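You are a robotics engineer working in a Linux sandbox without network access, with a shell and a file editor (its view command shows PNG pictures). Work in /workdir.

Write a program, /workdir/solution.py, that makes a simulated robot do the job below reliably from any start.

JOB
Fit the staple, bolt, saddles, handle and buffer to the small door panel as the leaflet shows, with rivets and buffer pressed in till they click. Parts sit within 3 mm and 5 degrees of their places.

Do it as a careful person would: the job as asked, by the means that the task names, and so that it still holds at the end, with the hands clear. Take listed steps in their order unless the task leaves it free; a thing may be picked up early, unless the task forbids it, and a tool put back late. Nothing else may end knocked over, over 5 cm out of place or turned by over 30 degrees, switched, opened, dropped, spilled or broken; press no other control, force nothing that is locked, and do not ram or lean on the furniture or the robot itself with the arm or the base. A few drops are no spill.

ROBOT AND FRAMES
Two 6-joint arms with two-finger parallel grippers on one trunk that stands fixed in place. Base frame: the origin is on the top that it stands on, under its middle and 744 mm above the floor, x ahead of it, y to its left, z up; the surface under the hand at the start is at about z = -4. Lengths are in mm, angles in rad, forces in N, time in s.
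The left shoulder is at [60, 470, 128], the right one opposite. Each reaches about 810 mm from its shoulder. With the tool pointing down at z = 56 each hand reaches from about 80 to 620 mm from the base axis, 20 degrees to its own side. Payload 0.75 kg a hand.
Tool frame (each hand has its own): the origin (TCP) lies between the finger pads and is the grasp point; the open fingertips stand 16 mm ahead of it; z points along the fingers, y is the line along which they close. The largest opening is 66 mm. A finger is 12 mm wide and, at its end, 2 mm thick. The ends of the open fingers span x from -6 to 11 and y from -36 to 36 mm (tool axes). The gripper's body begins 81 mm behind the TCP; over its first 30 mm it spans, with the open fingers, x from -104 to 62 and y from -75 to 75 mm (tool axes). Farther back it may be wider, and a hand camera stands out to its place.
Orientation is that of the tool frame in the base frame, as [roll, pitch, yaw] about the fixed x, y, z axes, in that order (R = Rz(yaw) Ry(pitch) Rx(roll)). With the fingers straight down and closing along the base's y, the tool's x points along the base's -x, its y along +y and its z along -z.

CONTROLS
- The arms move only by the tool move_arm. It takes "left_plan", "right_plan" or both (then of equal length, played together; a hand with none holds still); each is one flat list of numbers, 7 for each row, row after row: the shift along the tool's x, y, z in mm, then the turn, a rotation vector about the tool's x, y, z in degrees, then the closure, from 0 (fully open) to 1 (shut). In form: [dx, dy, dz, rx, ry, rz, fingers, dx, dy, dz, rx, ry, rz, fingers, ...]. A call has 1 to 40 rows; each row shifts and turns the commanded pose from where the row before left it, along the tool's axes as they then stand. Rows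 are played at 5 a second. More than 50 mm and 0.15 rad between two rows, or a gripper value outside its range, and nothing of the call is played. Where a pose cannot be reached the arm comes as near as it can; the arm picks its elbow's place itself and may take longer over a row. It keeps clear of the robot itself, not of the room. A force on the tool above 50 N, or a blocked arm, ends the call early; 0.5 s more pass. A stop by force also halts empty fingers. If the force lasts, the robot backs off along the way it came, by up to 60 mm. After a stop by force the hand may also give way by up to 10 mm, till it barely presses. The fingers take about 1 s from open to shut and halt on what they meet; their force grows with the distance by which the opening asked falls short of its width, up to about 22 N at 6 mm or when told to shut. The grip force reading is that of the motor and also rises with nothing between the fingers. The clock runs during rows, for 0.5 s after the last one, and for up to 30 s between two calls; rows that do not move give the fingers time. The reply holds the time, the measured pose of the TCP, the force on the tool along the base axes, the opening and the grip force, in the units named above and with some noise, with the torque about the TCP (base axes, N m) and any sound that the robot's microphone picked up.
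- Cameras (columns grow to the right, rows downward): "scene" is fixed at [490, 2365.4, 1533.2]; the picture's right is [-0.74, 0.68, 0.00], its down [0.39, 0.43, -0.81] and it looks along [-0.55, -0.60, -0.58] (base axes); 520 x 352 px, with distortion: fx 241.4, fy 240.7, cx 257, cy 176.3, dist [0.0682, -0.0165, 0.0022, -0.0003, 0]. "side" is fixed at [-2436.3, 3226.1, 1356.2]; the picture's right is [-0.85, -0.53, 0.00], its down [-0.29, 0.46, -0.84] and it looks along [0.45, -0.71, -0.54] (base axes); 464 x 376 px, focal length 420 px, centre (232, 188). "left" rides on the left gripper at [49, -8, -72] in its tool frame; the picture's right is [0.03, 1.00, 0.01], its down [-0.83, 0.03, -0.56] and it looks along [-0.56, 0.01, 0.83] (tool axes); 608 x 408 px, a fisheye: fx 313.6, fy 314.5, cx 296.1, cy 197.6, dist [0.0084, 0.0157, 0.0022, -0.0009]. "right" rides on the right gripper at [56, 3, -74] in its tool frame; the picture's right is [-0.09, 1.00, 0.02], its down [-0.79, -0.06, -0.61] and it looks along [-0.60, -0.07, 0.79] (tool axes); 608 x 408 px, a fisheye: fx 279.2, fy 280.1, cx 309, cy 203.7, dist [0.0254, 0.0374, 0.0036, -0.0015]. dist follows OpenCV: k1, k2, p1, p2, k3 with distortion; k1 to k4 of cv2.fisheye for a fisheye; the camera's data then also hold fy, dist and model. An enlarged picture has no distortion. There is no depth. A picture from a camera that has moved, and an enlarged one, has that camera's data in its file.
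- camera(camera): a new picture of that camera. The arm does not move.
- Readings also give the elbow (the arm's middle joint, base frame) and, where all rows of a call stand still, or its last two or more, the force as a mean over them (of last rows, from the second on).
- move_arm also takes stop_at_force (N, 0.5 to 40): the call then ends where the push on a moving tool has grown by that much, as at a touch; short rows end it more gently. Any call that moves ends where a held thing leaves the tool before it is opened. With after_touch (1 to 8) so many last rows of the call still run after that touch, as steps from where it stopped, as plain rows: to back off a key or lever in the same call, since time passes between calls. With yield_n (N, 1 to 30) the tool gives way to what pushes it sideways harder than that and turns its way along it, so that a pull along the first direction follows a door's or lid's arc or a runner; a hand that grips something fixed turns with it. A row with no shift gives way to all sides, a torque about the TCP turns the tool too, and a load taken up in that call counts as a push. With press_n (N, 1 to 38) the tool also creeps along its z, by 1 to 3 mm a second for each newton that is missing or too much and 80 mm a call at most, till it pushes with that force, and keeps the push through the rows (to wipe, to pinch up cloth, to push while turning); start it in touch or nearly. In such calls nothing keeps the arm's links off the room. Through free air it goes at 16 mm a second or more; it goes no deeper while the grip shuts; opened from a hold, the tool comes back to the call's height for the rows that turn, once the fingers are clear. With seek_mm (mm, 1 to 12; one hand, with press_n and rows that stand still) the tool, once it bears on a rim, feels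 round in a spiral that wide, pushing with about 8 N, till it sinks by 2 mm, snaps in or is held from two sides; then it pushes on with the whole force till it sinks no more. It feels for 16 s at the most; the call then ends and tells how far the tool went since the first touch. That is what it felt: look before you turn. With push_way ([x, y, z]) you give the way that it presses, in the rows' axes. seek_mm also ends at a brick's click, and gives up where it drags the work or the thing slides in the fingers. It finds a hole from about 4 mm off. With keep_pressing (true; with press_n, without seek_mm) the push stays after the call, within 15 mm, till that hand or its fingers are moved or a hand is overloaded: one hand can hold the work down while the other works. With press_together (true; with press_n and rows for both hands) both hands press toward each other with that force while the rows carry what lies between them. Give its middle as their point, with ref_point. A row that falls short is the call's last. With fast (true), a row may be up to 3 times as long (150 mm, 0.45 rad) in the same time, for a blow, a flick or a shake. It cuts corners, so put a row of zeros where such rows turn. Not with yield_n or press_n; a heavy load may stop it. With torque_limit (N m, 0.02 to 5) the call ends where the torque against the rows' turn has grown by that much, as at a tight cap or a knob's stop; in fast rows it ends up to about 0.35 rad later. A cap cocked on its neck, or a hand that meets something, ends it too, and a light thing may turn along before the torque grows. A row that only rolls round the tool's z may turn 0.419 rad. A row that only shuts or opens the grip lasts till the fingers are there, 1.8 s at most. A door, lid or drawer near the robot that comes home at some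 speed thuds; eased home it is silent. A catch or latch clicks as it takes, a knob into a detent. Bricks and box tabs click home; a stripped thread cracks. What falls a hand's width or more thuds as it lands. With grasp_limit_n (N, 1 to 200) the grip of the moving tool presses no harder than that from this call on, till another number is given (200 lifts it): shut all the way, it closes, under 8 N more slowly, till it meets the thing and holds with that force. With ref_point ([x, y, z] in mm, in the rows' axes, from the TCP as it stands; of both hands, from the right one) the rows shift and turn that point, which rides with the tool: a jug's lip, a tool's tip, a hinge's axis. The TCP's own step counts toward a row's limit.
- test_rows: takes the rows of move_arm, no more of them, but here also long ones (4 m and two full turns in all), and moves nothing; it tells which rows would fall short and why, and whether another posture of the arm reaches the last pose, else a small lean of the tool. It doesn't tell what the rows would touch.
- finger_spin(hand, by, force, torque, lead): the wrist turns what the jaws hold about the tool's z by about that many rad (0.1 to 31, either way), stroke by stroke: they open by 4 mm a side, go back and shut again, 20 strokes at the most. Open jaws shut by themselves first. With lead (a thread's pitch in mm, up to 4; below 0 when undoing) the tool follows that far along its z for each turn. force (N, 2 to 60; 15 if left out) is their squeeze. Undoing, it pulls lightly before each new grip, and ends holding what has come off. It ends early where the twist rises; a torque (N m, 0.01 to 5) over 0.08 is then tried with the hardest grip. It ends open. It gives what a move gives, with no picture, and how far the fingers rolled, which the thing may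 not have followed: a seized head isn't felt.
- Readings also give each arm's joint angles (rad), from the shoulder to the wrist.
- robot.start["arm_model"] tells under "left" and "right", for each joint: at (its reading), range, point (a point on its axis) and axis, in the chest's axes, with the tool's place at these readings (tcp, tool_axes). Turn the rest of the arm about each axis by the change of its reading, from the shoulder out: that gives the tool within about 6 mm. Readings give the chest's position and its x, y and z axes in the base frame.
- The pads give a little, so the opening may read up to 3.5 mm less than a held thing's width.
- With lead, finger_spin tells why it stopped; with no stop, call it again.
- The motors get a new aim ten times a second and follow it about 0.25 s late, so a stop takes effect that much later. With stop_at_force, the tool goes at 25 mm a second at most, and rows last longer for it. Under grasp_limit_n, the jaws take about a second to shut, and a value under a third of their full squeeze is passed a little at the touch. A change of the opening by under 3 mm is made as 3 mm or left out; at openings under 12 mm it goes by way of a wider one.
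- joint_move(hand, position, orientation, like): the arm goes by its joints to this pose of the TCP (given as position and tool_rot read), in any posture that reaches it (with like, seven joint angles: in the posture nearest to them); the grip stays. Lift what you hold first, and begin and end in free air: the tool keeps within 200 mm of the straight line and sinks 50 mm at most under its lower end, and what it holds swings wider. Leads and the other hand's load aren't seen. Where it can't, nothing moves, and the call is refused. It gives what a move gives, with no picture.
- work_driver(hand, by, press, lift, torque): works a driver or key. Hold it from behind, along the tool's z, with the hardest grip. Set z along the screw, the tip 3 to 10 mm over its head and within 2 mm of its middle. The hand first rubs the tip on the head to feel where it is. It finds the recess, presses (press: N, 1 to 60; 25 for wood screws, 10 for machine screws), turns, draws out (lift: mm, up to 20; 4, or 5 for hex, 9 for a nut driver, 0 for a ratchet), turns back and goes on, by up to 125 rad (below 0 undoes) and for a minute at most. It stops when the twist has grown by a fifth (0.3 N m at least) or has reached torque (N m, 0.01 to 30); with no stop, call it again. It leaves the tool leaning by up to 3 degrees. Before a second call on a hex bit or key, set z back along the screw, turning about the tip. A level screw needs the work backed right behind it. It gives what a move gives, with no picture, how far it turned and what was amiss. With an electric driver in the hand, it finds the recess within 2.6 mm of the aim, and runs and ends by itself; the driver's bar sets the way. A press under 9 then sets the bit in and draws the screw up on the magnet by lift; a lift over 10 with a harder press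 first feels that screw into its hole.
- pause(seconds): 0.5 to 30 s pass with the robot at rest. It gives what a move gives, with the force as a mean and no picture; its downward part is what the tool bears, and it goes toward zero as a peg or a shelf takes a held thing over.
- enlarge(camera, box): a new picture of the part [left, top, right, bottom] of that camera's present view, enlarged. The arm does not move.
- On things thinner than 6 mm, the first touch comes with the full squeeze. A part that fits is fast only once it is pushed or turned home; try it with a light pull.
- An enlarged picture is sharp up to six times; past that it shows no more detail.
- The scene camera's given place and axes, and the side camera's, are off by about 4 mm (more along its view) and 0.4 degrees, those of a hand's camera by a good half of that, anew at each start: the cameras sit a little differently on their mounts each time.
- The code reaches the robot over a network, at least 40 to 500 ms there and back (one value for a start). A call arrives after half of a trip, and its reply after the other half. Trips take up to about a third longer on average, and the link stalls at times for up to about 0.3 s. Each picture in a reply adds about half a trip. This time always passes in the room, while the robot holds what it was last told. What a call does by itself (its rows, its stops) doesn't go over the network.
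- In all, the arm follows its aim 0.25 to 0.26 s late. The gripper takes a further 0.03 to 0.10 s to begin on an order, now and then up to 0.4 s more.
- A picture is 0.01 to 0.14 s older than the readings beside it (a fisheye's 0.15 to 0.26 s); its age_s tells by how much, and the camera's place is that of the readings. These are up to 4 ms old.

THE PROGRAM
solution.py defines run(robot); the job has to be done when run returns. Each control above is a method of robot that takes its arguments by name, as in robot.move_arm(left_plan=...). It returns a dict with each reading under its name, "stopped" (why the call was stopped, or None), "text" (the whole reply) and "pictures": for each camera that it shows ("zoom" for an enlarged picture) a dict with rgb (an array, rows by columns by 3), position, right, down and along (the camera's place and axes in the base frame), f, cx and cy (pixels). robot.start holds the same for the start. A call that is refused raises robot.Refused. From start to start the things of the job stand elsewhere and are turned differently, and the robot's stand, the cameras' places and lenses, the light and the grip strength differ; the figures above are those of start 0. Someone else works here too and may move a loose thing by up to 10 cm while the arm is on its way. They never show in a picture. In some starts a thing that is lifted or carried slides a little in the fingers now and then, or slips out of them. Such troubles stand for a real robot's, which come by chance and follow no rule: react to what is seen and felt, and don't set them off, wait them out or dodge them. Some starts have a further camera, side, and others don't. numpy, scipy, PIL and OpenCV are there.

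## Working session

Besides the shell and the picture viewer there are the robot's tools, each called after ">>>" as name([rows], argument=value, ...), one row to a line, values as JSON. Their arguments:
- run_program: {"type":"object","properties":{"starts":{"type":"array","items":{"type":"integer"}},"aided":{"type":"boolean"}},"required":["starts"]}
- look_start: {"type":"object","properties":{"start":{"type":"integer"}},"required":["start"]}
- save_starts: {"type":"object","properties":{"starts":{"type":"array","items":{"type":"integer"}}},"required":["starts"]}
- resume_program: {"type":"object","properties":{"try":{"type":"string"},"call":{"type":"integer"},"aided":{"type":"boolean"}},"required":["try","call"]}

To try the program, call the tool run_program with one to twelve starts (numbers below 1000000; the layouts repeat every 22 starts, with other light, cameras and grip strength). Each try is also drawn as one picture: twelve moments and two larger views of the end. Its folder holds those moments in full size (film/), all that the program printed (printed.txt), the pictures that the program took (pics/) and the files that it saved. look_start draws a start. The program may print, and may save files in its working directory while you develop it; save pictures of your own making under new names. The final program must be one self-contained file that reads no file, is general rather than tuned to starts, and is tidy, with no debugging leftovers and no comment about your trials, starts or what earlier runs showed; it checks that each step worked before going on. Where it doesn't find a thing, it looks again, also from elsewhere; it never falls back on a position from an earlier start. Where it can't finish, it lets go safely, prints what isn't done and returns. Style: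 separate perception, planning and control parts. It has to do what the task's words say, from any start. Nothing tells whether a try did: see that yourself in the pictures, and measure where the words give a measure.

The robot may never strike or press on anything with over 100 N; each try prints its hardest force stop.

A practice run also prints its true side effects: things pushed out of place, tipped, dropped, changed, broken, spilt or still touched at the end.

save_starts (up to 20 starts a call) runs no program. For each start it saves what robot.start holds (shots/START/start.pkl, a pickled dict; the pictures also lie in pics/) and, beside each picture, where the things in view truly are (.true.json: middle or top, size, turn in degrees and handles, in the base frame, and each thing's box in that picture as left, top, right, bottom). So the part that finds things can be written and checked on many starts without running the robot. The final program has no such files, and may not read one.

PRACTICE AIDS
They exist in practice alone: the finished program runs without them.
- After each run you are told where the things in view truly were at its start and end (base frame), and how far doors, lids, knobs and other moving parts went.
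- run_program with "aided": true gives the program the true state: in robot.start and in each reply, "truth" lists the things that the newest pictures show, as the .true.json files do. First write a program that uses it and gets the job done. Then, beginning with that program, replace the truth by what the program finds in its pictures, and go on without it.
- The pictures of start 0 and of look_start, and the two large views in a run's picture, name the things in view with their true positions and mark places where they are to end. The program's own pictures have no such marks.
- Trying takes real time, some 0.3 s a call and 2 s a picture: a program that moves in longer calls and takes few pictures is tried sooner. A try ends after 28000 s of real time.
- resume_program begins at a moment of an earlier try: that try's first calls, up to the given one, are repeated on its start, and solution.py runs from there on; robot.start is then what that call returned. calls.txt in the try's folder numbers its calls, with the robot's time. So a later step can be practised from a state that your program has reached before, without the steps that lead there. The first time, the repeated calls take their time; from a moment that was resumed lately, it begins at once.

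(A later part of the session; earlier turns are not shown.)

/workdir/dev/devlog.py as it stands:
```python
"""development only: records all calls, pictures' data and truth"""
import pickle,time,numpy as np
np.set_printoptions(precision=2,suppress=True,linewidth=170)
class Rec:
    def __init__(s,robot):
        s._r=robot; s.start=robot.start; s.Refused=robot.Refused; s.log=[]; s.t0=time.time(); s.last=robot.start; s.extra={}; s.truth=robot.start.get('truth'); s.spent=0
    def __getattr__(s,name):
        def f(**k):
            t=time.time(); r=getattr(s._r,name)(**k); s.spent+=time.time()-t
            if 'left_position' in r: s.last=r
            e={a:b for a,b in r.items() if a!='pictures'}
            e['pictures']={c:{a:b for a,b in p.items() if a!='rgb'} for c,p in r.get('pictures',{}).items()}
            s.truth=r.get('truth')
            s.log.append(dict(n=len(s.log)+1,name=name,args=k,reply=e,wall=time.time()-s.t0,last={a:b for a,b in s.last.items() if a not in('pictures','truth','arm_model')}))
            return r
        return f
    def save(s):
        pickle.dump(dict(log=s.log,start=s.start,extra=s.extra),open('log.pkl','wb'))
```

```bash
cd /workdir && cat src/60_control.py; cat dev/devjob.py; cat tools/ed.py
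```

```text
# ======================================================================================
# Control
# ======================================================================================

class Arm:
    """Drives one soft arm. Its command leads each joint by the sag and the friction that hold it back."""
    FRICTION = np.array([2.5, 12, 7, 2.7, 4, 4.5]) * 1e-3   # rad
    GIVE = np.array([2, 1.9, 1.7, 9, 6, 9]) * 1e-3          # rad per N m
    SPAN = 66.0

    def __init__(self, robot, side, calibration):
        self.robot, self.side, self.calibration = robot, side, calibration
        self.kinematics = calibration.arms[side]
        self.lens = robot.start["pictures"][side]
        self.lag = np.array([-self.FRICTION, self.FRICTION])
        self.closure, self.clicks = 0.0, 0
        self._note(robot.start)
        self.command = self.kinematics.forward(self.q)

    def _note(self, reply):
        self.reply = reply
        self.q = self.kinematics.inverse(stated_tool(reply, self.side))
        self.width = reply[self.side + "_width"]
        self.clicks += any(word in str(reply.get("heard")) for word in ("snap", "click"))
        if reply.get('heard') or reply.get('stopped'): say('!!', reply.get('heard'), reply.get('stopped'))  #DEV

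    @property
    def tool(self):
        return self.calibration.tool(self.side, self.q)

    @property
    def lead(self):
        """How far the command is ahead of each joint, apart from the sag."""
        return self.kinematics.inverse(self.command) - self._aim(self.q, 0)

    def _aim(self, q, lead):
        return q - self.GIVE * self.kinematics.gravity(q) + lead

    def _play(self, aims, step=35.0, rest=1, **options):
        """Takes the command through these joint angles, at so many mm a row."""
        joints = [self.kinematics.inverse(self.command)]
        for aim in aims:
            fine = self.kinematics.forward(np.linspace(joints[-1], aim, 21))
            moves = 20 * to_twist(invert(fine[:-1]) @ fine[1:])
            count = max(norm(moves[:, :3]).max() / step, norm(moves[:, 3:]).max() / 0.14,
                        abs(aim - joints[-1]).max() / 0.2)
            joints += list(np.linspace(joints[-1], aim, int(count) + 2)[1:])
        rows = []
        for frame in self.kinematics.forward(np.array(joints))[1:]:
            twist = to_twist(invert(self.command) @ frame)
            shift, spin = np.round(twist[:3], 1), np.round(twist[3:] / DEG, 2)
            self.command = self.command @ from_twist(np.append(shift, spin * DEG))
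            rows.append([*shift, *spin, self.closure])
        rows += [[0.0] * 6 + [self.closure]] * rest
        for first in range(0, len(rows), 40):
            plan = {self.side + "_plan": np.ravel(rows[first:first + 40]).tolist()}
            self._note(self.robot.move_arm(**plan, **options))
            if self.reply["stopped"]:
                self.command = self.kinematics.forward(self.q)
                raise Setback(f"the {self.side} arm {self.reply['stopped']}")

    def reset(self, q):
        """Goes to a posture in free air from any posture, which also renews the command."""
        self.command = self.kinematics.forward(q)
        self._note(self.robot.joint_move(
            hand=self.side, position=self.command[:3, 3].tolist(), like=np.insert(q, 2, 0).tolist(),
            orientation=Rotation.from_matrix(self.command[:3, :3]).as_euler("xyz").tolist()))

    def follow(self, path, step=35.0, rest=2, free=True):
        """Goes through joint waypoints. In free air it learns how far each joint lags."""
        lead, aims, last, moved = self.lead, [], self.q, np.zeros(6)
        for q in path:
            moved = np.where(abs(q - last) > 3e-4, np.sign(q - last), moved)
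            last = np.where(abs(q - last) > 3e-4, q, last)
            lead = np.where(moved, self.lag[(moved > 0).astype(int), range(6)], lead)
            aims.append(self._aim(q, lead))
        self._play(aims, step, rest)
        if free:
            surprise = np.clip(self.lead - lead, -0.012, 0.012)
            self.lag[(moved > 0).astype(int), range(6)] += 0.35 * surprise * abs(moved)

    def glide(self, tool, step=6.0, rest=2, free=True):
        """Goes straight to a tool pose, at so many mm a row."""
        here = self.tool
        twist = to_twist(invert(here) @ tool)
        shares = np.linspace(0, 1, int(norm(twist[:3]) / step) + 2)[1:]
        path = self.calibration.joints(self.side, np.array([here @ from_twist(share * twist) for share in shares]))
        if abs(np.diff(np.vstack([self.q, path]), axis=0)).max() > 1 or self.kinematics.slack(path[-1]) < -0.07:
            raise Setback(f"the {self.side} arm is at the end of its reach")
        self.follow(path, rest=rest, free=free)

    def settle(self, tool, point=FINGERTIP, tolerance=0.6):
        """Goes to a tool pose and corrects till a point on the tool is in place, above all sideways."""
        for _ in range(8):
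            miss = (apply(self.tool, point) - apply(tool, point)) * [1, 1, 0.3]
            if norm(miss) < tolerance and norm(to_twist(invert(tool) @ self.tool)[3:]) < 0.012:
                break
            self.glide(tool)
        say('   settle', _, apply(self.tool, point) - apply(tool, point))  #DEV

    def press(self, tool):
        """Pushes straight down with the fingertips at a pose, ever harder till it clicks, and eases off."""
        self.glide(tool, 2.0, free=False)
        q, clicks = self.calibration.joints(self.side, tool), self.clicks
        torque = -self.kinematics.jacobian(q, apply(tool, FINGERTIP))[2] / 1000
        lead = np.clip(torque / 0.03, -1, 1) * self.FRICTION
        for push in range(5, 100, 5):
            self._play([self._aim(q, lead + push * self.GIVE * torque)], 2.0, rest=3)
            force = norm(self.reply.get(self.side + "_mean force", self.reply[self.side + "_contact_force"]))
            strayed = apply(self.tool, FINGERTIP) - apply(tool, FINGERTIP)
            if self.clicks > clicks or force > 43 or norm(strayed[:2]) > 4.5 or strayed[2] < -4:
                break
        say(' press', push, round(force, 1), strayed, self.clicks - clicks)  #DEV
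        self._play([self._aim(q, 0)], 8.0, rest=0)

    def rise(self, height):
        self.glide(shifted(self.tool, height * UP), 8.0, rest=0, free=False)

    def spread(self, width):
        self.closure = float(np.clip(round(1 - width / self.SPAN, 3), 0, 1))
        self._play([], rest=2)

    def photo(self, target=None, radius=1000.0):
        """An enlarged picture of a ball round a point, or the widest one of what lies ahead."""
        camera = self.tool @ self.calibration.mount(self.side)
        x, y, z = apply(invert(camera), apply(self.tool, [-45, 0, 230]) if target is None else target)
        lens, off = self.lens, np.arctan2(np.hypot(x, y), z)
        bent = off * (1 + sum(k * off ** (2 * n + 2) for n, k in enumerate(lens["dist"])))
        centre = np.array([lens["cx"], lens["cy"]]) + lens["f"] * bent * unit([x, y])
        size = np.array(lens["rgb"].shape[1::-1])
        half = np.clip(lens["f"] * np.arctan(radius / norm([x, y, z])), 40, 165)
        centre = np.clip(centre, half, size - half)
        box = [int(edge) for edge in (*(centre - half), *(centre + half))]
        picture = self.robot.enlarge(camera=self.side, box=box)["pictures"]["zoom"]
        self.q = self.kinematics.inverse(stated_camera(picture) @ invert(self.calibration.mounts[self.side]))
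        return Photo(picture, self.side, self.q, self.width, self.calibration)
"""development only: appended to the program; records, checkpoints, overlays"""
import sys,time,pickle,os,traceback; sys.path.insert(0,'/workdir/dev')
from devlog import *
from PIL import Image
def say(*a):
    if not REC: return VERBOSE and print(*a)
    with open('notes.txt','a') as f: print('[%d]'%len(REC.log),*[str(x).replace('np.float64','').replace('np.float32','').replace('np.','') for x in a],file=f)
def tw(T): return (to_twist(T)/[1,1,1,DEG,DEG,DEG]).round(2)
class _P(pickle.Pickler):
    def persistent_id(s,o):
        if isinstance(o,Rec): return 'robot'
        if isinstance(o,Seat): return 'seat%d'%SEATS.index(o)
        if isinstance(o,type) and globals().get(o.__name__) is o: return 'cls'+o.__name__
        if isinstance(o,np.ndarray) and o.ndim==3 and o.dtype==np.uint8: return 'rgb%d,%d'%o.shape[:2]
class _U(pickle.Unpickler):
    def persistent_load(s,k):
        if k[:3]=='rgb': return np.zeros(eval(k[3:])+(3,),np.uint8)
        return REC if k=='robot' else SEATS[int(k[4:])] if k[:4]=='seat' else globals()[k[3:]]
def checkpoint(job,tag=''):
    if not job.bench: return
    keep=job.bench.overviews,job.calibration.sightings
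    def bare(p):
        p=copy.copy(p); p.edge_maps={}
        for k in ('tone','hidden','grain'): p.__dict__.pop(k,None)
        return p
    job.bench.overviews=[bare(next(p for p in keep[0] if p.side==s)) for s in SIDES]
    job.calibration.sightings=[(bare(p),a,b) for p,a,b in keep[1]]; job.tag=tag
    _P(open('job%d.pkl'%len(REC.log),'wb')).dump(job); say('checkpoint',tag,'wall %.0f'%(time.time()-REC.t0))
    job.bench.overviews,job.calibration.sightings=keep
def restore(f):
    job=_U(open(f,'rb')).load(); B=job.bench; B.kinds=catalogue(B.scale)
    for p in B.loose+list(B.fitted.values()): p.kind=B.kinds[p.kind.name]
    return job
def shot(p,things,tag):
    if not REC: return
    im=p.rgb.copy()
    for t in things:
        if t is None: continue
        for u in outline(p,t.kind,t.pose,160)[1]: cv2.circle(im,tuple(np.round(u*16).astype(int)),12,(0,255,0),-1,cv2.LINE_AA,4)
    if p.camera[2,1]>0: im=im[::-1,::-1]
    Image.fromarray(im).save('v%04d_%s.jpg'%(len(REC.log),tag),quality=88)
class Enough(BaseException): pass
SETBACKS=[0]; LIMIT=dict(setbacks=12,wall=1700)
def watchdog():
    SETBACKS[0]+=1
    if SETBACKS[0]>LIMIT['setbacks'] or time.time()-REC.t0>LIMIT['wall']: raise Enough()
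REC=VERBOSE=None
MARKS=[]
RESUME=None
def run(robot):
    global REC
    REC=robot=Rec(robot)
    try:
        job=restore(RESUME) if RESUME else Job(robot)
        if RESUME and job.tag=='upset': job.recover()
        job.assemble(); job.withdraw(); job.report(); say('END open',len(job.open_seats()))
    except Enough: say('END gave up')
    except Exception: say('END crash',traceback.format_exc())
    finally: robot.save()
def sub(f,a,b,n=1):
    f='/workdir/src/'+f if '/' not in f else f
    s=open(f).read(); assert s.count(a)>=1,(f,a); open(f,'w').write(s.replace(a,b) if n==0 else s.replace(a,b,n))
def between(f,a,b,new):
    f='/workdir/src/'+f if '/' not in f else f
    s=open(f).read(); i=s.index(a); j=s.index(b,i+1) if b else len(s); open(f,'w').write(s[:i]+new+s[j:])
H,S,C,R,B,P,K,J='00_head.py 10_shapes.py 20_camera.py 30_recognition.py 40_bench.py 50_planning.py 60_control.py 70_job.py'.split()
```

```bash
cd /workdir && cat src/70_job.py
```

```text
# ======================================================================================
# The job
# ======================================================================================

@dataclass
class Load:
    """The part in the working hand: the carry that it was taken for, and its pose in the tool's frame."""
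    move: Move
    held: np.ndarray


class Job:
    PATIENCE = 14   # tries for one seat
    # Distance, yaw, pitch and roll of the right hand's calibration views; the left hand's are mirrored.
    CALIBRATION_VIEWS = ((260, -40, -5, -15), (230, 10, 20, 15), (300, 50, 35, 0), (200, 100, 40, 0),
                         (220, 90, -15, 0), (260, 130, 10, -25), (240, 175, -10, 10))

    def __init__(self, robot):
        self.robot, self.calibration = robot, Calibration(robot.start)
        self.arms = {side: Arm(robot, side, self.calibration) for side in SIDES}
        self.bench, self.surveyed = None, False
        self.busy = None        # the side that is not parked
        self.load = None
        self.hint = None        # where a missing part was last
        self.failed = []        # pairs of side and grip that led to a setback
        self.clicked = set()

    def planner(self, without=None):
        return Planner(self.calibration, self.bench, without)

    def travel(self, side, q, load=None, opening=None):
        """Takes one arm to a posture, after parking the other."""
        if self.busy not in (None, side):
            self.park()
        arm, self.busy = self.arms[side], side
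        path = self.planner().route(side, arm.q, q, max(arm.width, opening or 0), load)
        if opening is not None:
            arm.closure = round(1 - opening / arm.SPAN, 3)
        arm.follow(path, rest=4)
        return arm

    def park(self):
        if self.busy:
            self.travel(self.busy, self.planner().parked(self.busy), opening=Arm.SPAN)
            self.busy = None

    def calibrate(self):
        for side, arm in self.arms.items():
            arm.reset(self.planner().parked(side))
        for side in SIDES[::-1]:
            self.find_panel(side)
            sign = self.arms[side].kinematics.sign
            for distance, yaw, pitch, roll in self.CALIBRATION_VIEWS:
                middle = apply(self.calibration.panel, PANEL_MIDDLE)
                q = self.planner().viewpoint(side, middle, distance, sign * yaw, pitch, sign * roll)
                if q is not None:
                    self.calibration.learn(self.travel(side, q).photo(middle, 150))
        self.bench = Bench(self.calibration)

    def find_panel(self, side):
        for yaw, y in itertools.product((0, 60, -60), (0, -110, 110)):
            known = self.calibration.placing is not None
            target = apply(self.calibration.panel, PANEL_MIDDLE) + [0, y / 3, 0] if known else np.array([290, y, 25])
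            q = self.planner().viewpoint(side, target, 330, yaw, -10, 0)
            if q is not None and self.calibration.learn(self.travel(side, q).photo()):
                return
        raise Setback("the panel was not found")

    def study(self, arm, photo, lookout, thorough):
        """Enlarges whatever in an overview may be a missing part. Gives those that remain in doubt."""
        bench, doubtful = self.bench, []
        for suspect in bench.suspects(photo, thorough):
            if not self.candidates(suspect):
                continue
            if suspect.shown < 0.75:
                lookout.attend(suspect.middle, 25, 10 * suspect.support)
                continue
            close = arm.photo(suspect.middle, suspect.kind.radius + 20)
            seen = bench.identify(close, self.candidates(suspect), bench.ground(suspect.middle), 0.05, thorough)
            say(' suspect', suspect.kind.name, suspect.middle, round(suspect.support, 2), seen and (seen.kind.name, round(seen.support, 2), round(seen.shown, 2), bench.lies_plainly(seen)))  #DEV
            shot(close, [seen], 'study')  #DEV
            if seen and seen.shown > 0.7 and bench.lies_plainly(seen):
                bench.loose.append(bench.grounded(seen, close.eye))
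            elif seen or (thorough and suspect.kind.colour != "brass"):
                doubtful.append(seen or suspect)
        return doubtful

    def candidates(self, suspect):
        """The missing kinds that a suspect may be; none if it is known already."""
        if any(norm(part.middle - suspect.middle) < 7 for part in self.bench.loose):
            return []
        return [kind for kind in self.bench.missing()
                if kind.colour == suspect.kind.colour and abs(kind.radius - suspect.kind.radius) < 20]

    def examine(self, suspect):
        """Looks at a suspect closely from two sides and notes the part, if it is one."""
        bench, kinds, radius = self.bench, self.candidates(suspect), suspect.kind.radius
        side, views = self.planner().two_views(suspect.middle, 165 + radius) if kinds else (None, [])
        photos = [self.travel(side, q, opening=Arm.SPAN).photo(suspect.middle, radius + 30) for q in views]
        sightings = [find_anyhow(photos, kind, suspect.middle) for kind in kinds if photos]
        seen = max(filter(None, sightings), key=lambda seen: seen.support, default=None)
        if seen: say(' examined', seen.kind.name, seen.middle, 'tilt', round(angle_between(seen.pose[:3, 2], UP) / DEG), 'gap', round(apply(seen.pose, seen.kind.points)[:, 2].min() - bench.ground(seen.middle)[2], 1), round(seen.support, 2), round(certainty(photos[0], seen, bench.wood[side]), 2))  #DEV
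        for k, photo in enumerate(photos): shot(photo, [seen], 'exam%d' % k)  #DEV
        if seen and seen.support > 0.42 and certainty(photos[0], seen, bench.wood[side]) > 0.6:
            bench.loose.append(bench.grounded(seen, photos[0].eye))

    def search(self, thorough, hint=None):
        """Takes overviews, first round a hint, till all parts are known."""
        bench, lookout, doubtful, examined = self.bench, Lookout(self.planner()), [], []
        if hint is None:
            lookout.interest[bench.on_panel(lookout.cells)] *= 0.1
        else:
            lookout.attend(hint, 45, 5000)
            lookout.attend(hint, 130, 5000)
        for count in range(24):
            side = self.busy or SIDES[0]
            arm = self.travel(*lookout.next_view(side, self.arms[side].q), opening=Arm.SPAN)
            photo = arm.photo()
            say('overview', count, arm.side, [kind.name for kind in bench.missing()])  #DEV
            lookout.note(photo)
            if not thorough:
                bench.overviews.append(photo)
                bench.find_leaflet()
                bench.find_furniture(photo)
            doubtful += self.study(arm, photo, lookout, thorough)
            photo.edge_maps.clear()
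            if thorough or all(bench.furniture.values()) or count > 10:
                for suspect in sorted(doubtful, key=lambda suspect: -suspect.support):
                    if sum(norm(suspect.middle - point) < 15 for point in examined) < 1 + count // 12:
                        examined.append(suspect.middle)
                        self.examine(suspect)
            if not bench.missing() and (thorough or all(bench.furniture.values())):
                return

    def choose(self, seat):
        """The next carry for a seat, of the loose part that is easiest to bring there."""
        moves = []
        for detour, leeway, enough, bearable in ((False, 0, 4, 11), (True, 0, 14, np.inf), (True, 1.5, 14, np.inf)):
            for part in [part for part in self.bench.loose if part.kind.name == seat.name]:
                moves.append(self.planner(part).next_move(part, seat, self.failed, detour, leeway))
                if moves[-1].cost < enough:
                    break
            best = min(moves, key=lambda move: move.cost, default=None)
            if best and best.cost < bearable:
                say('move', seat.name, SEATS.index(seat), best.side, best.final, round(best.cost, 1), best.part.middle, 'grip', best.part.kind.grips.index(best.grip), 'to', best.target[:3, 3])  #DEV
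                return best
        for move in moves:
            self.lose(move.part)
        raise Setback(f"no {seat.name} that can be gripped is in sight")

    def lose(self, part):
        """Forgets where a loose part lies, so that it is looked for again."""
        if part in self.bench.loose:
            self.bench.loose.remove(part)
        self.hint = part.middle

    def approach(self, move):
        """Brings the hand over a part and looks again. Tells whether the part still lies as planned."""
        part, kind = move.part, move.part.kind
        over = self.calibration.joints(move.side, shifted(part.pose @ move.grip.tool, HOVER * UP))
        photo = self.travel(move.side, over, opening=move.grip.opening).photo(part.middle, kind.radius + 20)
        seen = self.bench.find_again(photo, part)
        shot(photo, [seen], 'pick')  #DEV
        if not seen:
            self.lose(part)
            raise Setback(f"the {kind.name} is no longer where it was")
        say(' pick moved', seen.middle - part.middle, round(kind.distance(seen.pose, part.pose), 1), round(seen.support, 2), round(seen.shown, 2), round(part.support, 2))  #DEV
        planned, part.pose = part.pose, kind.rolled_level(kind.aligned(seen.pose, part.pose))
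        cost = self.planner(part).costs(move.side, (part.pose @ move.grip.tool)[None], move.grip.fingers, 1.5)[0]
        return kind.distance(part.pose, planned) < (8 if np.isfinite(cost) else 1)

    def pick(self, move):
        """Takes up the part that the hand is over."""
        arm, part, grip, kind = self.arms[move.side], move.part, move.grip, move.part.kind
        tool = part.pose @ grip.tool
        self.lose(part)
        arm.glide(shifted(tool, 26 * UP))
        arm.settle(shifted(tool, 15 * UP), tolerance=0.9)
        arm.glide(shifted(tool, -2 * UP * kind.is_pin), 3.0, free=False)
        say(' at grip', apply(arm.tool, FINGERTIP) - apply(tool, FINGERTIP), arm.reply[arm.side + '_mean force'])  #DEV
        held = invert(arm.tool) @ part.pose
        held[1, 3] -= apply(held @ grip.tool, FINGERTIP)[1]
        arm.spread(0)
        say(' shut', arm.width, round(grip.width, 1), apply(arm.tool, FINGERTIP) - apply(tool, FINGERTIP))  #DEV
        if not grip.fits(arm.width):
            arm.spread(grip.opening)
            raise Setback(f"the grip on the {kind.name} failed")
        self.load = Load(move, held)
        arm.rise(HOVER)

    def watch(self, arm, point, kind, frame):
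        """Photos by both hands of a part near a point of the panel, each set right by the landmarks there."""
        middle = (point + frame[:3, 3]) / 2
        radius = max(kind.radius + 15, 55)
        photos = [arm.photo(middle, radius),
                  self.arms[other(arm.side)].photo(middle, radius).without(sum(hand_pieces(arm.width), []), arm.tool, 1.5)]
        for photo in photos:
            drift = self.bench.drift(photo.without(kind.pieces, frame, 2.5), point)
            say('  drift', photo.side, drift, round(MARKS[-1].support, 2), round(MARKS[-1].shown, 2))  #DEV
            photo.correct(-drift)
        return photos

    def gauge(self, arm, move):
        """Measures the part in the hand. Gives the tool pose that puts it on its target."""
        kind, load = move.part.kind, self.load
        if move.final and not move.grip.fits(arm.width):
            raise Setback(f"the {kind.name} has slipped in the hand")
        if move.final:
            photos = self.watch(arm, move.target[:3, 3], kind, arm.tool @ load.held)
        else:
            photos = [arm.photo(apply(arm.tool @ load.held, kind.middle), kind.radius + 20)]
        seen = find_held(photos, kind, load.held)
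        say(' held', tw(invert(photos[0].tool @ load.held) @ seen.pose), round(seen.support, 2), arm.width)  #DEV
        for k, photo in enumerate(photos): shot(photo, [seen] + MARKS[-1:] * int(move.final), 'held%d' % k)  #DEV
        if seen.support > 0.25:
            load.held = invert(photos[0].tool) @ seen.pose
        drift = arm.tool[:3, 3] - photos[0].tool[:3, 3]
        tool = kind.aligned(move.target, seen.pose) @ invert(load.held)
        if move.final and not np.isfinite(self.planner().costs(arm.side, tool[None], move.grip.fingers, 3)[0]):
            raise Setback(f"the {kind.name} cannot be seated as it sits in the hand")
        return shifted(tool, drift)

    def lower(self, arm, kind, tool, lenient):
        """Lowers a part into its seat; tells whether it went in."""
        entry, nose = kind.entry - kind.proud, apply(self.load.held, -kind.entry * kind.is_pin * UP)
        arm.glide(shifted(tool, (entry + 9) * UP))
        arm.settle(shifted(tool, (entry + 3.5) * UP), nose)
        for height in (entry - 7, -1) if kind.is_pin else (-2,):
            arm.glide(shifted(tool, height * UP), 2.0, free=False)
            short = (apply(arm.tool, nose) - apply(tool, nose))[2]
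            say(' down', apply(arm.tool, nose) - apply(tool, nose), round(height, 1), round(entry, 1), arm.reply[arm.side + '_mean force'])  #DEV
            if short > (entry - 3.5 if kind.is_pin else 1.4 + lenient):
                shot(arm.photo(apply(arm.tool, nose), 40), [], 'stuck0'); shot(self.arms[other(arm.side)].photo(apply(arm.tool, nose), 40), [], 'stuck1')  #DEV
                return False
        return True

    def place(self, move):
        """Carries the load to its target and lets go once it has gone all the way down."""
        kind, held = move.part.kind, self.load.held
        planned = move.target @ (move.grip.tool if move is self.load.move else invert(held))
        over = self.calibration.joints(move.side, shifted(planned, HOVER * UP))
        arm = self.travel(move.side, over, apply(held, kind.probes))
        for attempt in range(6):
            tool = self.gauge(arm, move)
            if not move.final:
                arm.glide(shifted(tool, 8 * UP))
                arm.glide(shifted(tool, -1.5 * UP), 2.0, free=False)
                break
            if norm(to_twist(invert(arm.tool) @ tool)[3:]) > 7 * DEG:
                arm.glide(shifted(tool, HOVER * UP), rest=4)
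            elif self.lower(arm, kind, tool, attempt >= 2):
                break
            else:
                arm.glide(shifted(tool, (kind.entry + 16) * UP), rest=4, free=False)
        else:
            raise Setback(f"the {kind.name} does not go into its seat")
        self.load, self.hint = None, move.target[:3, 3]
        arm.spread(move.grip.opening)
        arm.glide(shifted(tool, HOVER * UP), rest=4, free=False)

    def inspect(self, arm, seat):
        """Checks that a part is in its seat; a plate that sits amiss counts as loose."""
        bench, kind, frame = self.bench, self.bench.kinds[seat.name], self.bench.seat_pose(seat)
        bench.fitted.pop(seat, None)
        self.hint = frame[:3, 3]
        seen = bench.find_seated(self.watch(arm, frame[:3, 3], kind.seated, frame), seat)
        if seen and (kind.is_pin or kind.distance(seen.pose, frame) < 1.5 + kind.radius / 50):
            bench.fitted[seat] = seen
        elif seen:
            bench.loose.append(seen)
        return seen is not None

    def review(self, seat):
        """Inspects a seat from above and, if nothing shows there, from aside."""
        point = apply(self.bench.seat_pose(seat), self.bench.kinds[seat.name].seated.middle)
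        side, views = self.planner().two_views(point, 200)
        return any(self.inspect(self.travel(side, q, opening=Arm.SPAN), seat) for q in views)

    def carry(self, seat):
        """Brings a part to its seat, or one stage nearer to it."""
        for _ in range(4):
            move = self.choose(seat)
            if self.approach(move):
                break
        else:
            raise Setback(f"the {seat.name} does not lie as it seemed to")
        arm = self.arms[move.side]
        self.failed.append((move.side, move.grip))
        self.pick(move)
        clicks = arm.clicks
        self.place(move)
        if not move.final:
            move.part.pose = move.part.kind.rolled_level(move.target)
            if not self.bench.lies_plainly(Sighting(move.part.kind, move.target, 1, 1)):
                return self.search(True, self.hint)
            self.bench.loose.append(move.part)
        elif not (self.inspect(arm, seat) or self.review(seat)) or seat not in self.bench.fitted:
            raise Setback(f"the {seat.name} is not in its seat")
        elif arm.clicks > clicks:
            self.clicked.add(seat)
        self.failed.pop()

    def press(self, seat):
        """Presses a pin till it clicks."""
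        part = self.bench.fitted[seat]
        top = apply(self.bench.seat_pose(seat), part.kind.points[:, 2].max() * UP)
        side, tool = self.planner(part).pressing(top, self.busy)
        arm = self.travel(side, self.calibration.joints(side, shifted(tool, HOVER * UP)), opening=0)
        clicks = arm.clicks
        tool = shifted(tool, self.bench.drift(arm.photo(top, 60), top))
        arm.glide(shifted(tool, 14 * UP))
        arm.settle(shifted(tool, 7 * UP), tolerance=1.0)
        try:
            arm.press(tool)
        finally:
            if arm.clicks > clicks:
                self.clicked.add(seat)
        arm.rise(HOVER)
        if seat not in self.clicked:
            raise Setback(f"the {seat.name} did not click")

    def unload(self):
        """Lifts the working hand clear and lays down what it still holds."""
        arm = self.arms[self.busy or SIDES[0]]
        tips = apply(arm.tool, FINGERTIP)
        if self.load:
            self.hint = tips
            arm.spread(0)
            self.load = self.load if arm.width > 1 else None
        height = self.planner().relief.clearance(tips[None], 10)
        if height < HOVER - 10:
            arm.rise(HOVER - max(height, 0))
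        if self.load:
            move = self.load.move
            move = self.planner().laying(move.part, move.side, move.grip, self.load.held)
            if not np.isfinite(move.cost):
                raise Setback(f"there is no room to lay the {move.part.kind.name} down")
            self.place(move)

    def recover(self):
        """Takes stock after a setback: checks the parts that are not fast yet and looks for the missing ones."""
        self.unload()
        hint = self.hint
        if hint is not None and self.bench.on_panel(hint, -40):
            fast = max((SEATS.index(seat) for seat in self.clicked), default=-1)
            for seat in list(self.bench.fitted):
                if seat not in self.clicked and (SEATS.index(seat) > fast or self.bench.kinds[seat.name].is_pin):
                    self.review(seat)
        if self.bench.missing():
            self.search(True, hint)

    def open_seats(self):
        """The seats that still need work, in order. The pins of a step are all set before they are pressed."""
        fitted = self.bench.fitted if self.bench else {}
        return [seat for step in STEPS for seat in sorted(step, key=lambda seat: seat in fitted)
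                if seat not in fitted or (fitted[seat].kind.is_pin and seat not in self.clicked)]

    def advance(self, seat):
        if not self.bench:
            self.calibrate()
        elif not self.surveyed:
            self.bench.find_leaflet()
            self.search(False)
            self.surveyed = True
        elif seat in self.bench.fitted:
            self.press(seat)
        else:
            self.carry(seat)

    def assemble(self):
        tries, upset = dict.fromkeys(SEATS, 0), False
        while self.open_seats() and max(tries.values()) < self.PATIENCE:
            tries[self.open_seats()[0]] += 1
            try:
                if upset and self.surveyed:
                    self.recover()
                    checkpoint(self, 'recovered')  #DEV
                upset = False
                self.advance(self.open_seats()[0])
                checkpoint(self)  #DEV
            except (Setback, self.robot.Refused) as setback:
                print(f"Setback: {setback}")
                say('SETBACK', setback); checkpoint(self, 'upset'); watchdog()  #DEV
                upset = True

    def withdraw(self):
        """Lays down what is held and takes the hands away."""
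        for _ in range(3):
            try:
                if self.bench:
                    self.unload()
                return self.park()
            except (Setback, self.robot.Refused) as setback:
                print(f"Setback: {setback}")

    def report(self):
        for seat in self.open_seats():
            state = "has not clicked" if self.bench and seat in self.bench.fitted else "is not fitted"
            print(f"Not done: part {SEATS.index(seat) + 1} of {len(SEATS)}, a {seat.name}, {state}.")
        if not self.open_seats():
            print("All parts are fitted, and the rivets and the buffer have clicked.")


def run(robot):
    job = Job(robot)
    try:
        job.assemble()
    finally:
        job.withdraw()
        job.report()
```

```bash
cd /workdir && cat src/20_camera.py src/30_recognition.py
```

```text
# ======================================================================================
# Perception: pictures and calibration
# ======================================================================================

class Photo:
    """An enlarged picture of a hand's camera, with the arm's readings at that time."""

    def __init__(self, picture, side, q, width, calibration):
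        self.rgb, self.f = picture["rgb"], picture["f"]
        self.centre = np.array([picture["cx"], picture["cy"]]) - 0.5
        self.side, self.q, self.width = side, q, width
        self.edge_maps = {}
        self.locate(calibration)

    def locate(self, calibration):
        self.tool = calibration.tool(self.side, self.q)
        self.camera = self.tool @ calibration.mount(self.side)
        self.eye = self.camera[:3, 3]

    def correct(self, offset):
        self.tool, self.camera, self.eye = shifted(self.tool, offset), shifted(self.camera, offset), self.eye + offset

    def without(self, pieces, frame, margin):
        """The same photo with a shape, and so many mm round it, masked."""
        photo = copy.copy(self)
        outside = cv2.distanceTransform(1 - self.cover(pieces, frame), cv2.DIST_L2, 3)
        photo.hidden, photo.edge_maps = self.hidden | (outside <= margin * self.density(frame[:3, 3])), {}
        return photo

    def project(self, points):
        local = (points - self.eye) @ self.camera[:3, :3]
        return self.centre + self.f * local[..., :2] / np.maximum(local[..., 2:], 1.0)

    def cast(self, pixels, height):
        """Where the rays through these pixels meet a level plane."""
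        flat = (np.asarray(pixels, float) - self.centre) / self.f
        rays = np.concatenate([flat, np.ones(flat.shape[:-1] + (1,))], -1) @ self.camera[:3, :3].T
        return self.eye + rays * ((height - self.eye[2]) / np.minimum(rays[..., 2], -1e-3))[..., None]

    def inside(self, pixels, border=2):
        return ((pixels > border) & (pixels < np.array(self.rgb.shape[1::-1]) - 1 - border)).all(-1)

    def density(self, point):
        """Pixels per mm at a point."""
        return self.f / max((point - self.eye) @ self.camera[:3, 2], 1.0)

    def sample(self, image, pixels):
        cells = np.clip(np.round(pixels), 0, np.array(image.shape[1::-1]) - 1).astype(int)
        return image[cells[..., 1], cells[..., 0]]

    def shows(self, points):
        pixels = self.project(points)
        return self.inside(pixels) & (self.sample(self.hidden, pixels) == 0)

    def cover(self, pieces, frame):
        """Mask of the pixels that a shape covers."""
        mask = np.zeros(self.rgb.shape[:2], np.uint8)
        for piece in pieces:
            pixels = np.clip(self.project(apply(frame, piece)), -9000, 9000)
            cv2.fillConvexPoly(mask, cv2.convexHull(np.round(pixels).astype(np.int32)), 1)
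        return mask

    @cached_property
    def hidden(self):
        """Mask of the hand's own fingers."""
        return cv2.dilate(self.cover(hand_pieces(self.width)[0], self.tool), disc(3 + self.f / 130))

    @cached_property
    def tone(self):
        return cv2.GaussianBlur(self.rgb.astype(np.float32), (0, 0), 0.8)

    @cached_property
    def grain(self):
        """Strength of the edges that the camera's noise alone makes."""
        tone = (self.tone[:-4:8] + self.tone[2:-2:8] + self.tone[4::8]) / 3
        return 0.1 + np.median(norm(tone[:, 4:-2] - tone[:, 2:-4] - (tone[:, 6:] - tone[:, :-6]) / 3))

    def streaks(self, shrink):
        """For eight directions, how clear an edge across it passes near each pixel of a shrunk picture."""
        if shrink not in self.edge_maps:
            small = cv2.resize(self.tone, None, fx=1 / shrink, fy=1 / shrink, interpolation=cv2.INTER_AREA)
            small = np.log(small + 20)
            small = 2.5 * small - 1.5 * small.mean(2, keepdims=True)
            slope = (cv2.Sobel(small, -1, 1, 0) + 1j * cv2.Sobel(small, -1, 0, 1)) / 8
            doubled = (slope ** 2).sum(2)
            clear, heading = abs(doubled) / (abs(doubled) + 0.06 ** 2), np.angle(doubled)
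            maps = np.array([cv2.dilate(clear * np.exp(3 * np.cos(heading - k * np.pi / 4) - 3), np.ones((3, 3)))
                             for k in range(8)])
            hidden = cv2.resize(self.hidden, small.shape[1::-1], interpolation=cv2.INTER_NEAREST) > 0
            maps[:, [0, -1]] = maps[:, :, [0, -1]] = maps[:, hidden] = 0.25
            self.edge_maps[shrink] = maps
        return self.edge_maps[shrink]


def disc(radius):
    return cv2.getStructuringElement(cv2.MORPH_ELLIPSE, (2 * int(radius) + 1,) * 2)


def stated_camera(picture):
    axes = np.array([picture["right"], picture["down"], picture["along"]]).T
    return pose(Rotation.from_matrix(axes).as_matrix(), picture["position"])


def stated_tool(reply, side):
    return pose(Rotation.from_euler("xyz", reply[side + "_tool_rot"]).as_matrix(), reply[side + "_position"])


def dark_dots(photo, darkness=0.5):
    """Centres of the small dark spots that lie on an even background: holes and screw heads."""
    grey = cv2.GaussianBlur(photo.rgb.astype(np.float32).mean(2), (0, 0), 0.6)
    ground = cv2.morphologyEx(cv2.GaussianBlur(grey, (0, 0), 1.5), cv2.MORPH_CLOSE, np.ones((41, 41)))
    count, labels, stats, _ = cv2.connectedComponentsWithStats((grey < darkness * ground).astype(np.uint8))
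    dots = []
    for label in range(1, count):
        x, y, w, h, area = stats[label]
        corners = np.array([[x, y], [x + w, y + h]])
        if area < max(8, 0.5 * w * h) or max(w, h) > 3 * min(w, h) or not photo.inside(corners, 5).all():
            continue
        window = np.s_[y - 4:y + h + 4, x - 4:x + w + 4]
        patch, core = grey[window], (labels[window] == label).astype(np.uint8)
        near = cv2.dilate(core, np.ones((5, 5))) > 0
        ring = patch[(cv2.dilate(core, np.ones((7, 7))) > 0) & ~near]
        bright, dark = np.median(ring), patch[core > 0].min()
        if ring.std() > 0.16 * bright or dark > (darkness + 0.1) * bright:
            continue
        weight = np.clip(((bright - patch) / (bright - dark) - 0.2) / 0.4, 0, 1) * near
        dots.append(np.array(ndimage.center_of_mass(weight))[::-1] + [x - 4, y - 4])
    return np.reshape(dots, (-1, 2))


def match_pattern(points, pattern, tolerance, stretch):
    """Finds a flat pattern among points, at any turn and within a stretch of its size.

    Gives the indices of the matched pattern points and of their partners.
    """
    seen, model = points[:, :2] @ [1, 1j], pattern[:, :2] @ [1, 1j]
    best, nothing = 0.0, np.zeros(0, int)
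    found = nothing, nothing
    first, second = np.nonzero(~np.eye(len(seen), dtype=bool))
    for a, b in itertools.combinations(range(len(model)), 2):
        ratio = (seen[first] - seen[second]) / (model[a] - model[b])
        keep = abs(abs(ratio) - 1) < stretch
        if not keep.any():
            continue
        laid = seen[first[keep], None] + ratio[keep, None] * (model - model[a])
        gaps = abs(laid[:, :, None] - seen)
        score = np.clip(1 - (gaps.min(2) / tolerance) ** 2, 0, 1).sum(1)
        if score.max() > best:
            best, gap = score.max(), gaps[score.argmax()]
            hit = np.nonzero(gap.min(1) < tolerance)[0]
            found = hit, gap.argmin(1)[hit]
    return found


def lay_pattern(pattern, points):
    """Level pose and size factor that lay a flat pattern on its points."""
    seen, model = points[:, :2] @ [1, 1j], pattern[:, :2] @ [1, 1j]
    ratio, origin = np.polyfit(model, seen, 1)
    return pose(turn(2, np.angle(ratio)), [origin.real, origin.imag, points[:, 2].mean()]), abs(ratio)


class Calibration:
    """Where the tools and cameras truly are, and the panel's pose and size, from views of its holes."""

    # Spread of each arm's errors: joint zeros, base shift, base tilt, camera shift, camera turn, flex.
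    ARM_SPREAD = np.array([.025, .01, .01, .05, .05, .05, 3, 3, 3, .008, .008,
                           2.5, 2.5, 4, .004, .004, .003, .002, .002])
    # Spread of the panel's x, y, z, yaw and size factor about their first estimate.
    PANEL_SPREAD = np.array([50, 50, 30, 0.2, 0.1])

    def __init__(self, start):
        self.arms = {side: Kinematics(start, side) for side in SIDES}
        self.mounts = {side: invert(stated_tool(start, side)) @ stated_camera(start["pictures"][side])
                       for side in SIDES}
        self.errors = {side: np.zeros(len(self.ARM_SPREAD)) for side in SIDES}
        self.placing = None
        self.sightings = []

    @property
    def panel(self):
        return pose(turn(2, self.placing[3]), self.placing[:3])

    @property
    def scale(self):
        return self.placing[4]

    @property
    def holes(self):
        return apply(self.panel, PANEL_HOLES * self.scale)

    def base(self, side):
        error = self.errors[side]
        return nudged(pose(), np.append(error[6:11], 0), self.arms[side].shoulder)

    def mount(self, side):
        return self.mounts[side] @ from_twist(self.errors[side][11:17])

    def offsets(self, side, q):
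        error = self.errors[side]
        offsets = np.zeros_like(q) + error[:6]
        offsets[..., 1] += error[17] * (np.sin(q[..., 1]) + 0.6 * np.sin(q[..., 1] + q[..., 2]))
        offsets[..., 2] += error[18] * np.sin(q[..., 1] + q[..., 2])
        return offsets

    def tool(self, side, q):
        """True tool pose(s) at these joint readings."""
        return self.base(side) @ self.arms[side].forward(q + self.offsets(side, q))

    def joints(self, side, tool):
        """Joint readings at which the tool truly has these pose(s)."""
        q = self.arms[side].inverse(invert(self.base(side)) @ tool)
        return q - self.offsets(side, q)

    def views(self, side):
        return sum(photo.side == side for photo, _, _ in self.sightings)

    def learn(self, photo):
        """Takes in the panel's holes that a photo shows; tells whether there were enough."""
        dots = dark_dots(photo)
        if len(dots) < 4:
            return False
        if self.views(photo.side) < 3:
            scale, height = (1.0, PANEL_TOP - 5) if self.placing is None else (self.scale, self.placing[2])
            spots = photo.cast(dots, height)
            holes, partners = match_pattern(spots, PANEL_HOLES * scale, 13, 0.2)
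            if len(holes) < 6:
                return False
            _, flat = cv2.findHomography(PANEL_HOLES[holes, :2], dots[partners], cv2.RANSAC, 1.0)
            holes, partners = holes[flat[:, 0] > 0], partners[flat[:, 0] > 0]
            if len(holes) < 6:
                return False
            if self.placing is None:
                frame, _ = lay_pattern(PANEL_HOLES[holes], spots[partners])
                self.placing = np.array([*frame[:3, 3], to_twist(frame)[5], 1.0])
        else:
            gaps = norm(self.holes[:, None] - photo.cast(dots, self.placing[2]))
            holes = np.nonzero(gaps.min(1) < 9)[0]
            partners = gaps.argmin(1)[holes]
            if len(holes) < 4:
                return False
        self.sightings.append((photo, holes, dots[partners]))
        self._solve()
        return True

    def _solve(self):
        """Adjusts all errors at once. Each view's own reading noise is allowed for by weighting."""
        first = self.placing.copy()
        weights = []
        for photo, holes, _ in self.sightings:
            points = self.holes[holes]
            noise = [(photo.project(apply(nudged(pose(), step, photo.eye), points)) - photo.project(points)).ravel()
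                     for step in np.diag([0.13] * 3 + [4e-4] * 3)]
            spread = np.transpose(noise) @ noise + 0.15 ** 2 * np.eye(2 * len(holes))
            weights.append(np.linalg.inv(np.linalg.cholesky(spread)))

        def residuals(x):
            self.placing = first + x[:5] * self.PANEL_SPREAD
            self.errors = dict(zip(SIDES, x[5:].reshape(2, -1) * self.ARM_SPREAD))
            parts, points = [x], self.holes
            for (photo, holes, pixels), weight in zip(self.sightings, weights):
                photo.locate(self)
                parts.append(weight @ (photo.project(points[holes]) - pixels).ravel())
            return np.concatenate(parts)

        x = np.concatenate([np.zeros(5)] + [self.errors[side] / self.ARM_SPREAD for side in SIDES])
        x = least_squares(residuals, x, method="lm", max_nfev=6 * len(x)).x
        residuals(least_squares(residuals, x, loss="soft_l1", f_scale=3, max_nfev=4).x)
# ======================================================================================
# Perception: finding parts by colour and fitting their outlines to edges
# ======================================================================================

@dataclass(eq=False)
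class Sighting:
    """A part as one or more photos show it. Support is the share of its outline that lies on edges."""
    kind: Kind
    pose: np.ndarray
    support: float
    shown: float

    @property
    def middle(self):
        return apply(self.pose, self.kind.middle)


def outline(photo, kind, frame, count):
    """Points on the visible outline of a part, their pixels and normals, and the share that is in view."""
    below = apply(invert(frame), photo.eye)[2] < 0
    loops = [loop - below * kind.PLATE * kind.scale * UP for loop in kind.sheets + kind.rims]
    shapes = kind.solids + loops
    corners = apply(frame, np.vstack(shapes))
    pixels = np.clip(photo.project(corners), -9000, 9000).astype(np.float32)
    firsts = np.cumsum([0] + [len(shape) for shape in shapes])
    hulls = [cv2.convexHull(pixels[a:b], returnPoints=False)[:, 0] + a for a, b in zip(firsts, firsts[1:])]
    body = np.zeros(photo.rgb.shape[:2], np.uint8)
    for hull in hulls[:len(kind.pieces)]:
        cv2.fillConvexPoly(body, np.round(16 * pixels[hull]).astype(np.int32), 1, shift=4)
    tails, heads = np.concatenate(hulls), np.concatenate([np.append(hull[1:], hull[0]) for hull in hulls])
    strokes = pixels[heads] - pixels[tails]
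    run = np.append(0, np.cumsum(norm(strokes) + 1e-6))
    share, stroke = np.modf(np.interp((np.arange(3 * count) + 0.5) * run[-1] / (3 * count), run, range(len(run))))
    stroke = stroke.astype(int)
    points = corners[tails[stroke]] + share[:, None] * (corners[heads] - corners[tails])[stroke]
    normals, pixels = unit(strokes[stroke, ::-1] * [1, -1]), photo.project(points)
    free = (photo.sample(body, pixels + 1.7 * normals) == 0) | (tails[stroke] >= firsts[len(kind.pieces)])
    inside = photo.inside(pixels, 5)
    seen = np.nonzero(free & inside & (photo.sample(photo.hidden, pixels) == 0))[0]
    shown = inside.mean() * len(seen) / max((free & inside).sum(), 1)
    seen = seen[np.linspace(0, len(seen) - 1, min(count, len(seen))).astype(int)]
    return points[seen], pixels[seen], normals[seen], shown


def edges_across(photo, pixels, normals, reach):
    """Offsets and strengths (0 to 1) of the clearest edges on short lines across an outline."""
    steps = np.arange(-reach - 4, reach + 5)
    lines = (pixels[:, None] + normals[:, None] * steps[:, None]).astype(np.float32)
    along = (normals[:, None, ::-1] * [1, -1]).astype(np.float32)
    tones = sum(cv2.remap(photo.tone, lines + k * along, None, cv2.INTER_LINEAR, borderMode=cv2.BORDER_REPLICATE)
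                for k in (-2, 0, 2)) / 3
    jump = norm(tones[:, 4:-2] - tones[:, 2:-4] - (tones[:, 6:] - tones[:, :-6]) / 3)
    before, here, after = jump[:, :-2], jump[:, 1:-1], jump[:, 2:]
    peaks = here * ((here > before) & (here >= after))
    offsets = steps[4:-4] + (peaks > 0) * 0.5 * (before - after) / np.minimum(before + after - 2 * here, -1e-6)
    best = np.argsort(-peaks, 1)[:, :4]
    peaks, offsets = np.take_along_axis(peaks, best, 1), np.take_along_axis(offsets, best, 1)
    return offsets, peaks ** 2 / (peaks ** 2 + (4 * photo.grain) ** 2 + 0.1 * peaks[:, :1] ** 2)


def refine(photos, kind, guess, spread, slack=1.5, expected=None, pivot=None, axes=np.eye(3)):
    """Draws a part's pose onto the edges in the photos, from up to about twice the slack (mm) away.

    The spread tells how far it may shift along, and turn about, the axes through the pivot.
    """
    expected = guess if expected is None else expected
    pivot = apply(expected, kind.middle) if pivot is None else pivot
    stiffness = np.kron(np.eye(2), axes.T) / np.array(spread)[:, None]
    frame = guess
    for tolerance in np.geomspace(slack, 0.1, 12):
        strayed = stiffness @ to_twist(shifted(frame, -pivot) @ invert(shifted(expected, -pivot)))
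        rows, gaps, support, shown = [stiffness], [-strayed], [], []
        for photo in photos:
            points, pixels, normals, share = outline(photo, kind, frame, 160)
            if len(points) < 12:
                continue
            width = np.clip(tolerance * photo.density(pivot), 0.9, 20)
            offsets, strengths = edges_across(photo, pixels, normals, int(3 * width) + 2)
            weights = strengths * np.exp(-0.5 * (offsets / width) ** 2)
            total = weights.sum(1)
            trust = np.sqrt(total / (total + 0.2) * 60 * share / len(points)) / width
            pull = np.column_stack([photo.f * normals, ((photo.centre - pixels) * normals).sum(1)])
            pull = pull @ photo.camera[:3, :3].T / ((points - photo.eye) @ photo.camera[:3, 2])[:, None]
            rows.append(trust[:, None] * np.hstack([pull, np.cross(points - pivot, pull)]))
            gaps.append(trust * (weights * offsets).sum(1) / (total + 1e-9))
            support.append(weights.max(1).mean())
            shown.append(share)
        if not shown:
            return Sighting(kind, guess, 0.0, 0.0)
        frame = nudged(frame, np.linalg.lstsq(np.vstack(rows), np.concatenate(gaps), rcond=None)[0], pivot)
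    return Sighting(kind, frame, np.average(support, weights=shown), max(shown))


def best_guesses(photo, kind, frames, shifts, step, count):
    """Of all the poses, each with all the shifts, those whose outline runs along most edges."""
    shrink = max(1, round(step * photo.density(frames[0, :3, 3]) / 2))
    streaks = photo.streaks(shrink)
    moves = (shifts @ photo.camera[:3, :3]).astype(np.float32)

    def score(points, bins, moves):
        local = points[:, None] + moves
        scaled = local[..., :2] * (np.float32(photo.f / shrink) / np.maximum(local[..., 2:], 1))
        cells = np.clip(scaled + np.float32((photo.centre + 0.5) / shrink), 0, streaks.shape[1] - 1).astype(int)
        return streaks[bins[:, None], cells[..., 1], cells[..., 0]].mean(0)

    guesses = []
    for frame in frames:
        points, _, normals, shown = outline(photo, kind, frame, 72)
        if len(points) < 24:
            continue
        points = apply(invert(photo.camera), points).astype(np.float32)
        bins = np.round(np.arctan2(normals[:, 1], normals[:, 0]) * 8 / np.pi).astype(int) % 8
        likely = np.argsort(-score(points[::4], bins[::4], moves))[:40]
        scores = score(points, bins, moves[likely]) * min(1, 0.4 + shown)
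        guesses.append((scores.max(), shifted(frame, shifts[likely[scores.argmax()]])))
    return sorted(guesses, key=lambda guess: -guess[0])[:count]


def guess_lying(photo, kind, face, spot, reach, count=4):
    """Likely poses of a part that lies on a face, within reach of a spot on a level surface."""
    step = np.clip(kind.radius / 25, 1.0, 3.0)
    around = np.pi if kind.turns == 2 and face is kind.lying else 2 * np.pi
    rotations = turn(2, np.arange(0, around, 2.2 * step / kind.radius)) @ face
    span = np.arange(-reach, reach + step, 1.2 * step)
    shifts = block(span, span, 0)
    return best_guesses(photo, kind, kind.resting(rotations, spot), shifts[norm(shifts) <= reach], step, count)


def find_anyhow(photos, kind, point):
    """The part near a point, in whatever attitude and at whatever height, from two close photos."""
    step = np.clip(kind.radius / 22, 1.0, 3.5)
    count = 3000 if kind.turns < 3 else 500
    rotations = Rotation.random(count, random_state=0).as_matrix()
    tilts = Rotation.from_rotvec(np.random.default_rng(0).normal(0, 0.13, (count, 3))).as_matrix()
    faces = np.array(kind.faces)[np.arange(count) % len(kind.faces)]
    rotations = np.vstack([rotations, turn(2, np.linspace(0, 2 * np.pi, count)) @ tilts @ faces])
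    span = np.arange(-7, 7.1) * 1.3 * step
    across = block(span, span, 0) @ photos[0].camera[:3, :3].T
    guesses = []
    for score, frame in best_guesses(photos[0], kind, pose(rotations, point - rotations @ kind.middle), across, step, 150):
        along = np.arange(-30, 30, step)[:, None] * unit(apply(frame, kind.middle) - photos[0].eye)
        guesses += [(score + more, guess) for more, guess in best_guesses(photos[1], kind, frame[None], along, step, 1)]
    sightings = []
    for _, guess in sorted(guesses, key=lambda guess: -guess[0])[:20]:
        seen = refine(photos, kind, guess, (10, 10, 10, 0.3, 0.3, 0.3), 1.3 * step)
        seen.support = np.mean([refine([photo], kind, seen.pose, (1, 1, 1, 0.01, 0.01, 0.01), 0.7).support
                                for photo in photos])
        sightings.append(seen)
    return max(sightings, key=lambda seen: seen.support * min(1, 0.4 + seen.shown), default=None)


def find_held(photos, kind, held):
    """The part in the hand that took the first photo. It may have slid or turned between the pads."""
    tool = photos[0].tool
    axes, pivot = tool[:3, :3], apply(tool, FINGERTIP - 4 * UP)
    step = np.clip(kind.radius / 40, 0.7, 1.5)
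    frames = np.array([nudged(tool @ held, np.append(np.zeros(3), angle * DEG * axes[:, 1]), pivot)
                       for angle in range(-48, 49, 4)])
    span = np.arange(-9, 9.1, step)
    slid = [frame for _, frame in best_guesses(photos[0], kind, frames, block(span, 0, span) @ axes.T, step, 3)]
    sightings = [refine(photos, kind, guess, (1, 0.7, 1, 0.012, 0.06, 0.012), 1.2, pivot=pivot, axes=axes)
                 for guess in [tool @ held] + slid]
    return max(sightings, key=lambda seen: seen.support + 0.05 * (seen is sightings[0]))


def lying_spread(kind):
    """How far a lying part may be off a guess; the long bolt may rest aslant on something."""
    return (20, 20, 8, 0.2, 0.1, 0.3) if kind.name == "bolt" else (20, 20, 0.5, 0.02, 0.02, 0.5)


def tint(rgb, table):
    """For each material, how clearly (above 0) colours differ from the table's in its way."""
    red, green, blue = np.moveaxis(np.log((rgb + 8) / (table + 8)), -1, 0)
    return {"steel": np.minimum(blue - red - 0.13, blue - 0.25),
            "black": np.minimum(blue - red - 0.13, -red - 0.4),
            "red": red - green - 0.25,
            "brass": np.minimum((red + green) / 2 - blue + np.maximum(green - 0.15, 0), green - red + 0.35) - 0.05}


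def certainty(photo, seen, table):
    """Support of a sighting, raised or lowered by how clearly it has its material's colour."""
    cover = photo.cover(seen.kind.pieces, seen.pose)
    border = cv2.dilate(cover, disc(3 * min(photo.density(seen.middle), 8))) - cover
    inner, outer = (photo.tone[(mask > 0) & (photo.hidden == 0)] for mask in (cover, border))
    if not len(inner) or not len(outer):
        return 0.0
    grounds = [table, np.median(outer, 0)] if seen.kind.colour == "brass" else [table]
    clarity = min(np.percentile(tint(inner, ground)[seen.kind.colour], 55) for ground in grounds)
    return seen.support + min(clarity, 0.25) - 0.3 * (clarity < 0)


def coloured_spots(photo, table, density):
    """Pixels in the middle of part-sized patches of each material's colour."""
    tints, spots = tint(photo.tone, table), []
    for colour in ("steel", "black", "red"):
        mask = ((tints[colour] > 0) & (photo.hidden == 0)).astype(np.uint8)
        mask = cv2.morphologyEx(mask, cv2.MORPH_CLOSE, disc(1.5 * density))
        wide = cv2.distanceTransform(mask, cv2.DIST_L2, 3) > 22 * density
        mask &= cv2.distanceTransform((~wide).astype(np.uint8), cv2.DIST_L2, 3) > 33 * density
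        mask = cv2.morphologyEx(mask, cv2.MORPH_OPEN, disc(2.2 * density))
        mask = cv2.morphologyEx(mask, cv2.MORPH_CLOSE, disc(7 * density))
        _, _, stats, centres = cv2.connectedComponentsWithStats(mask)
        spots += [(colour, centre) for centre, area in zip(centres[1:], stats[1:, 4])
                  if area > (80 if colour == "red" else 250) * density ** 2]
    ground = cv2.medianBlur(photo.rgb, 2 * int(15 * density) + 1).astype(np.float32)
    shine = np.clip(np.minimum(tints["brass"], tint(photo.tone, ground)["brass"]), 0, 0.3) * (photo.hidden == 0)
    shine = cv2.GaussianBlur(shine, (0, 0), 5 * density) * (5 * density) ** 2
    xx, xy, yy = (cv2.Sobel(shine, -1, 2 - k, k) / 4 for k in range(3))
    bump = -(xx + yy) / 2 - 1.2 * np.hypot((xx - yy) / 2, xy)
    rows, columns = np.nonzero((bump > 0.002) & (bump == cv2.dilate(bump, disc(9 * density))))
    return spots + [("brass", np.array([columns[k], rows[k]], float)) for k in np.argsort(-bump[rows, columns])]
```

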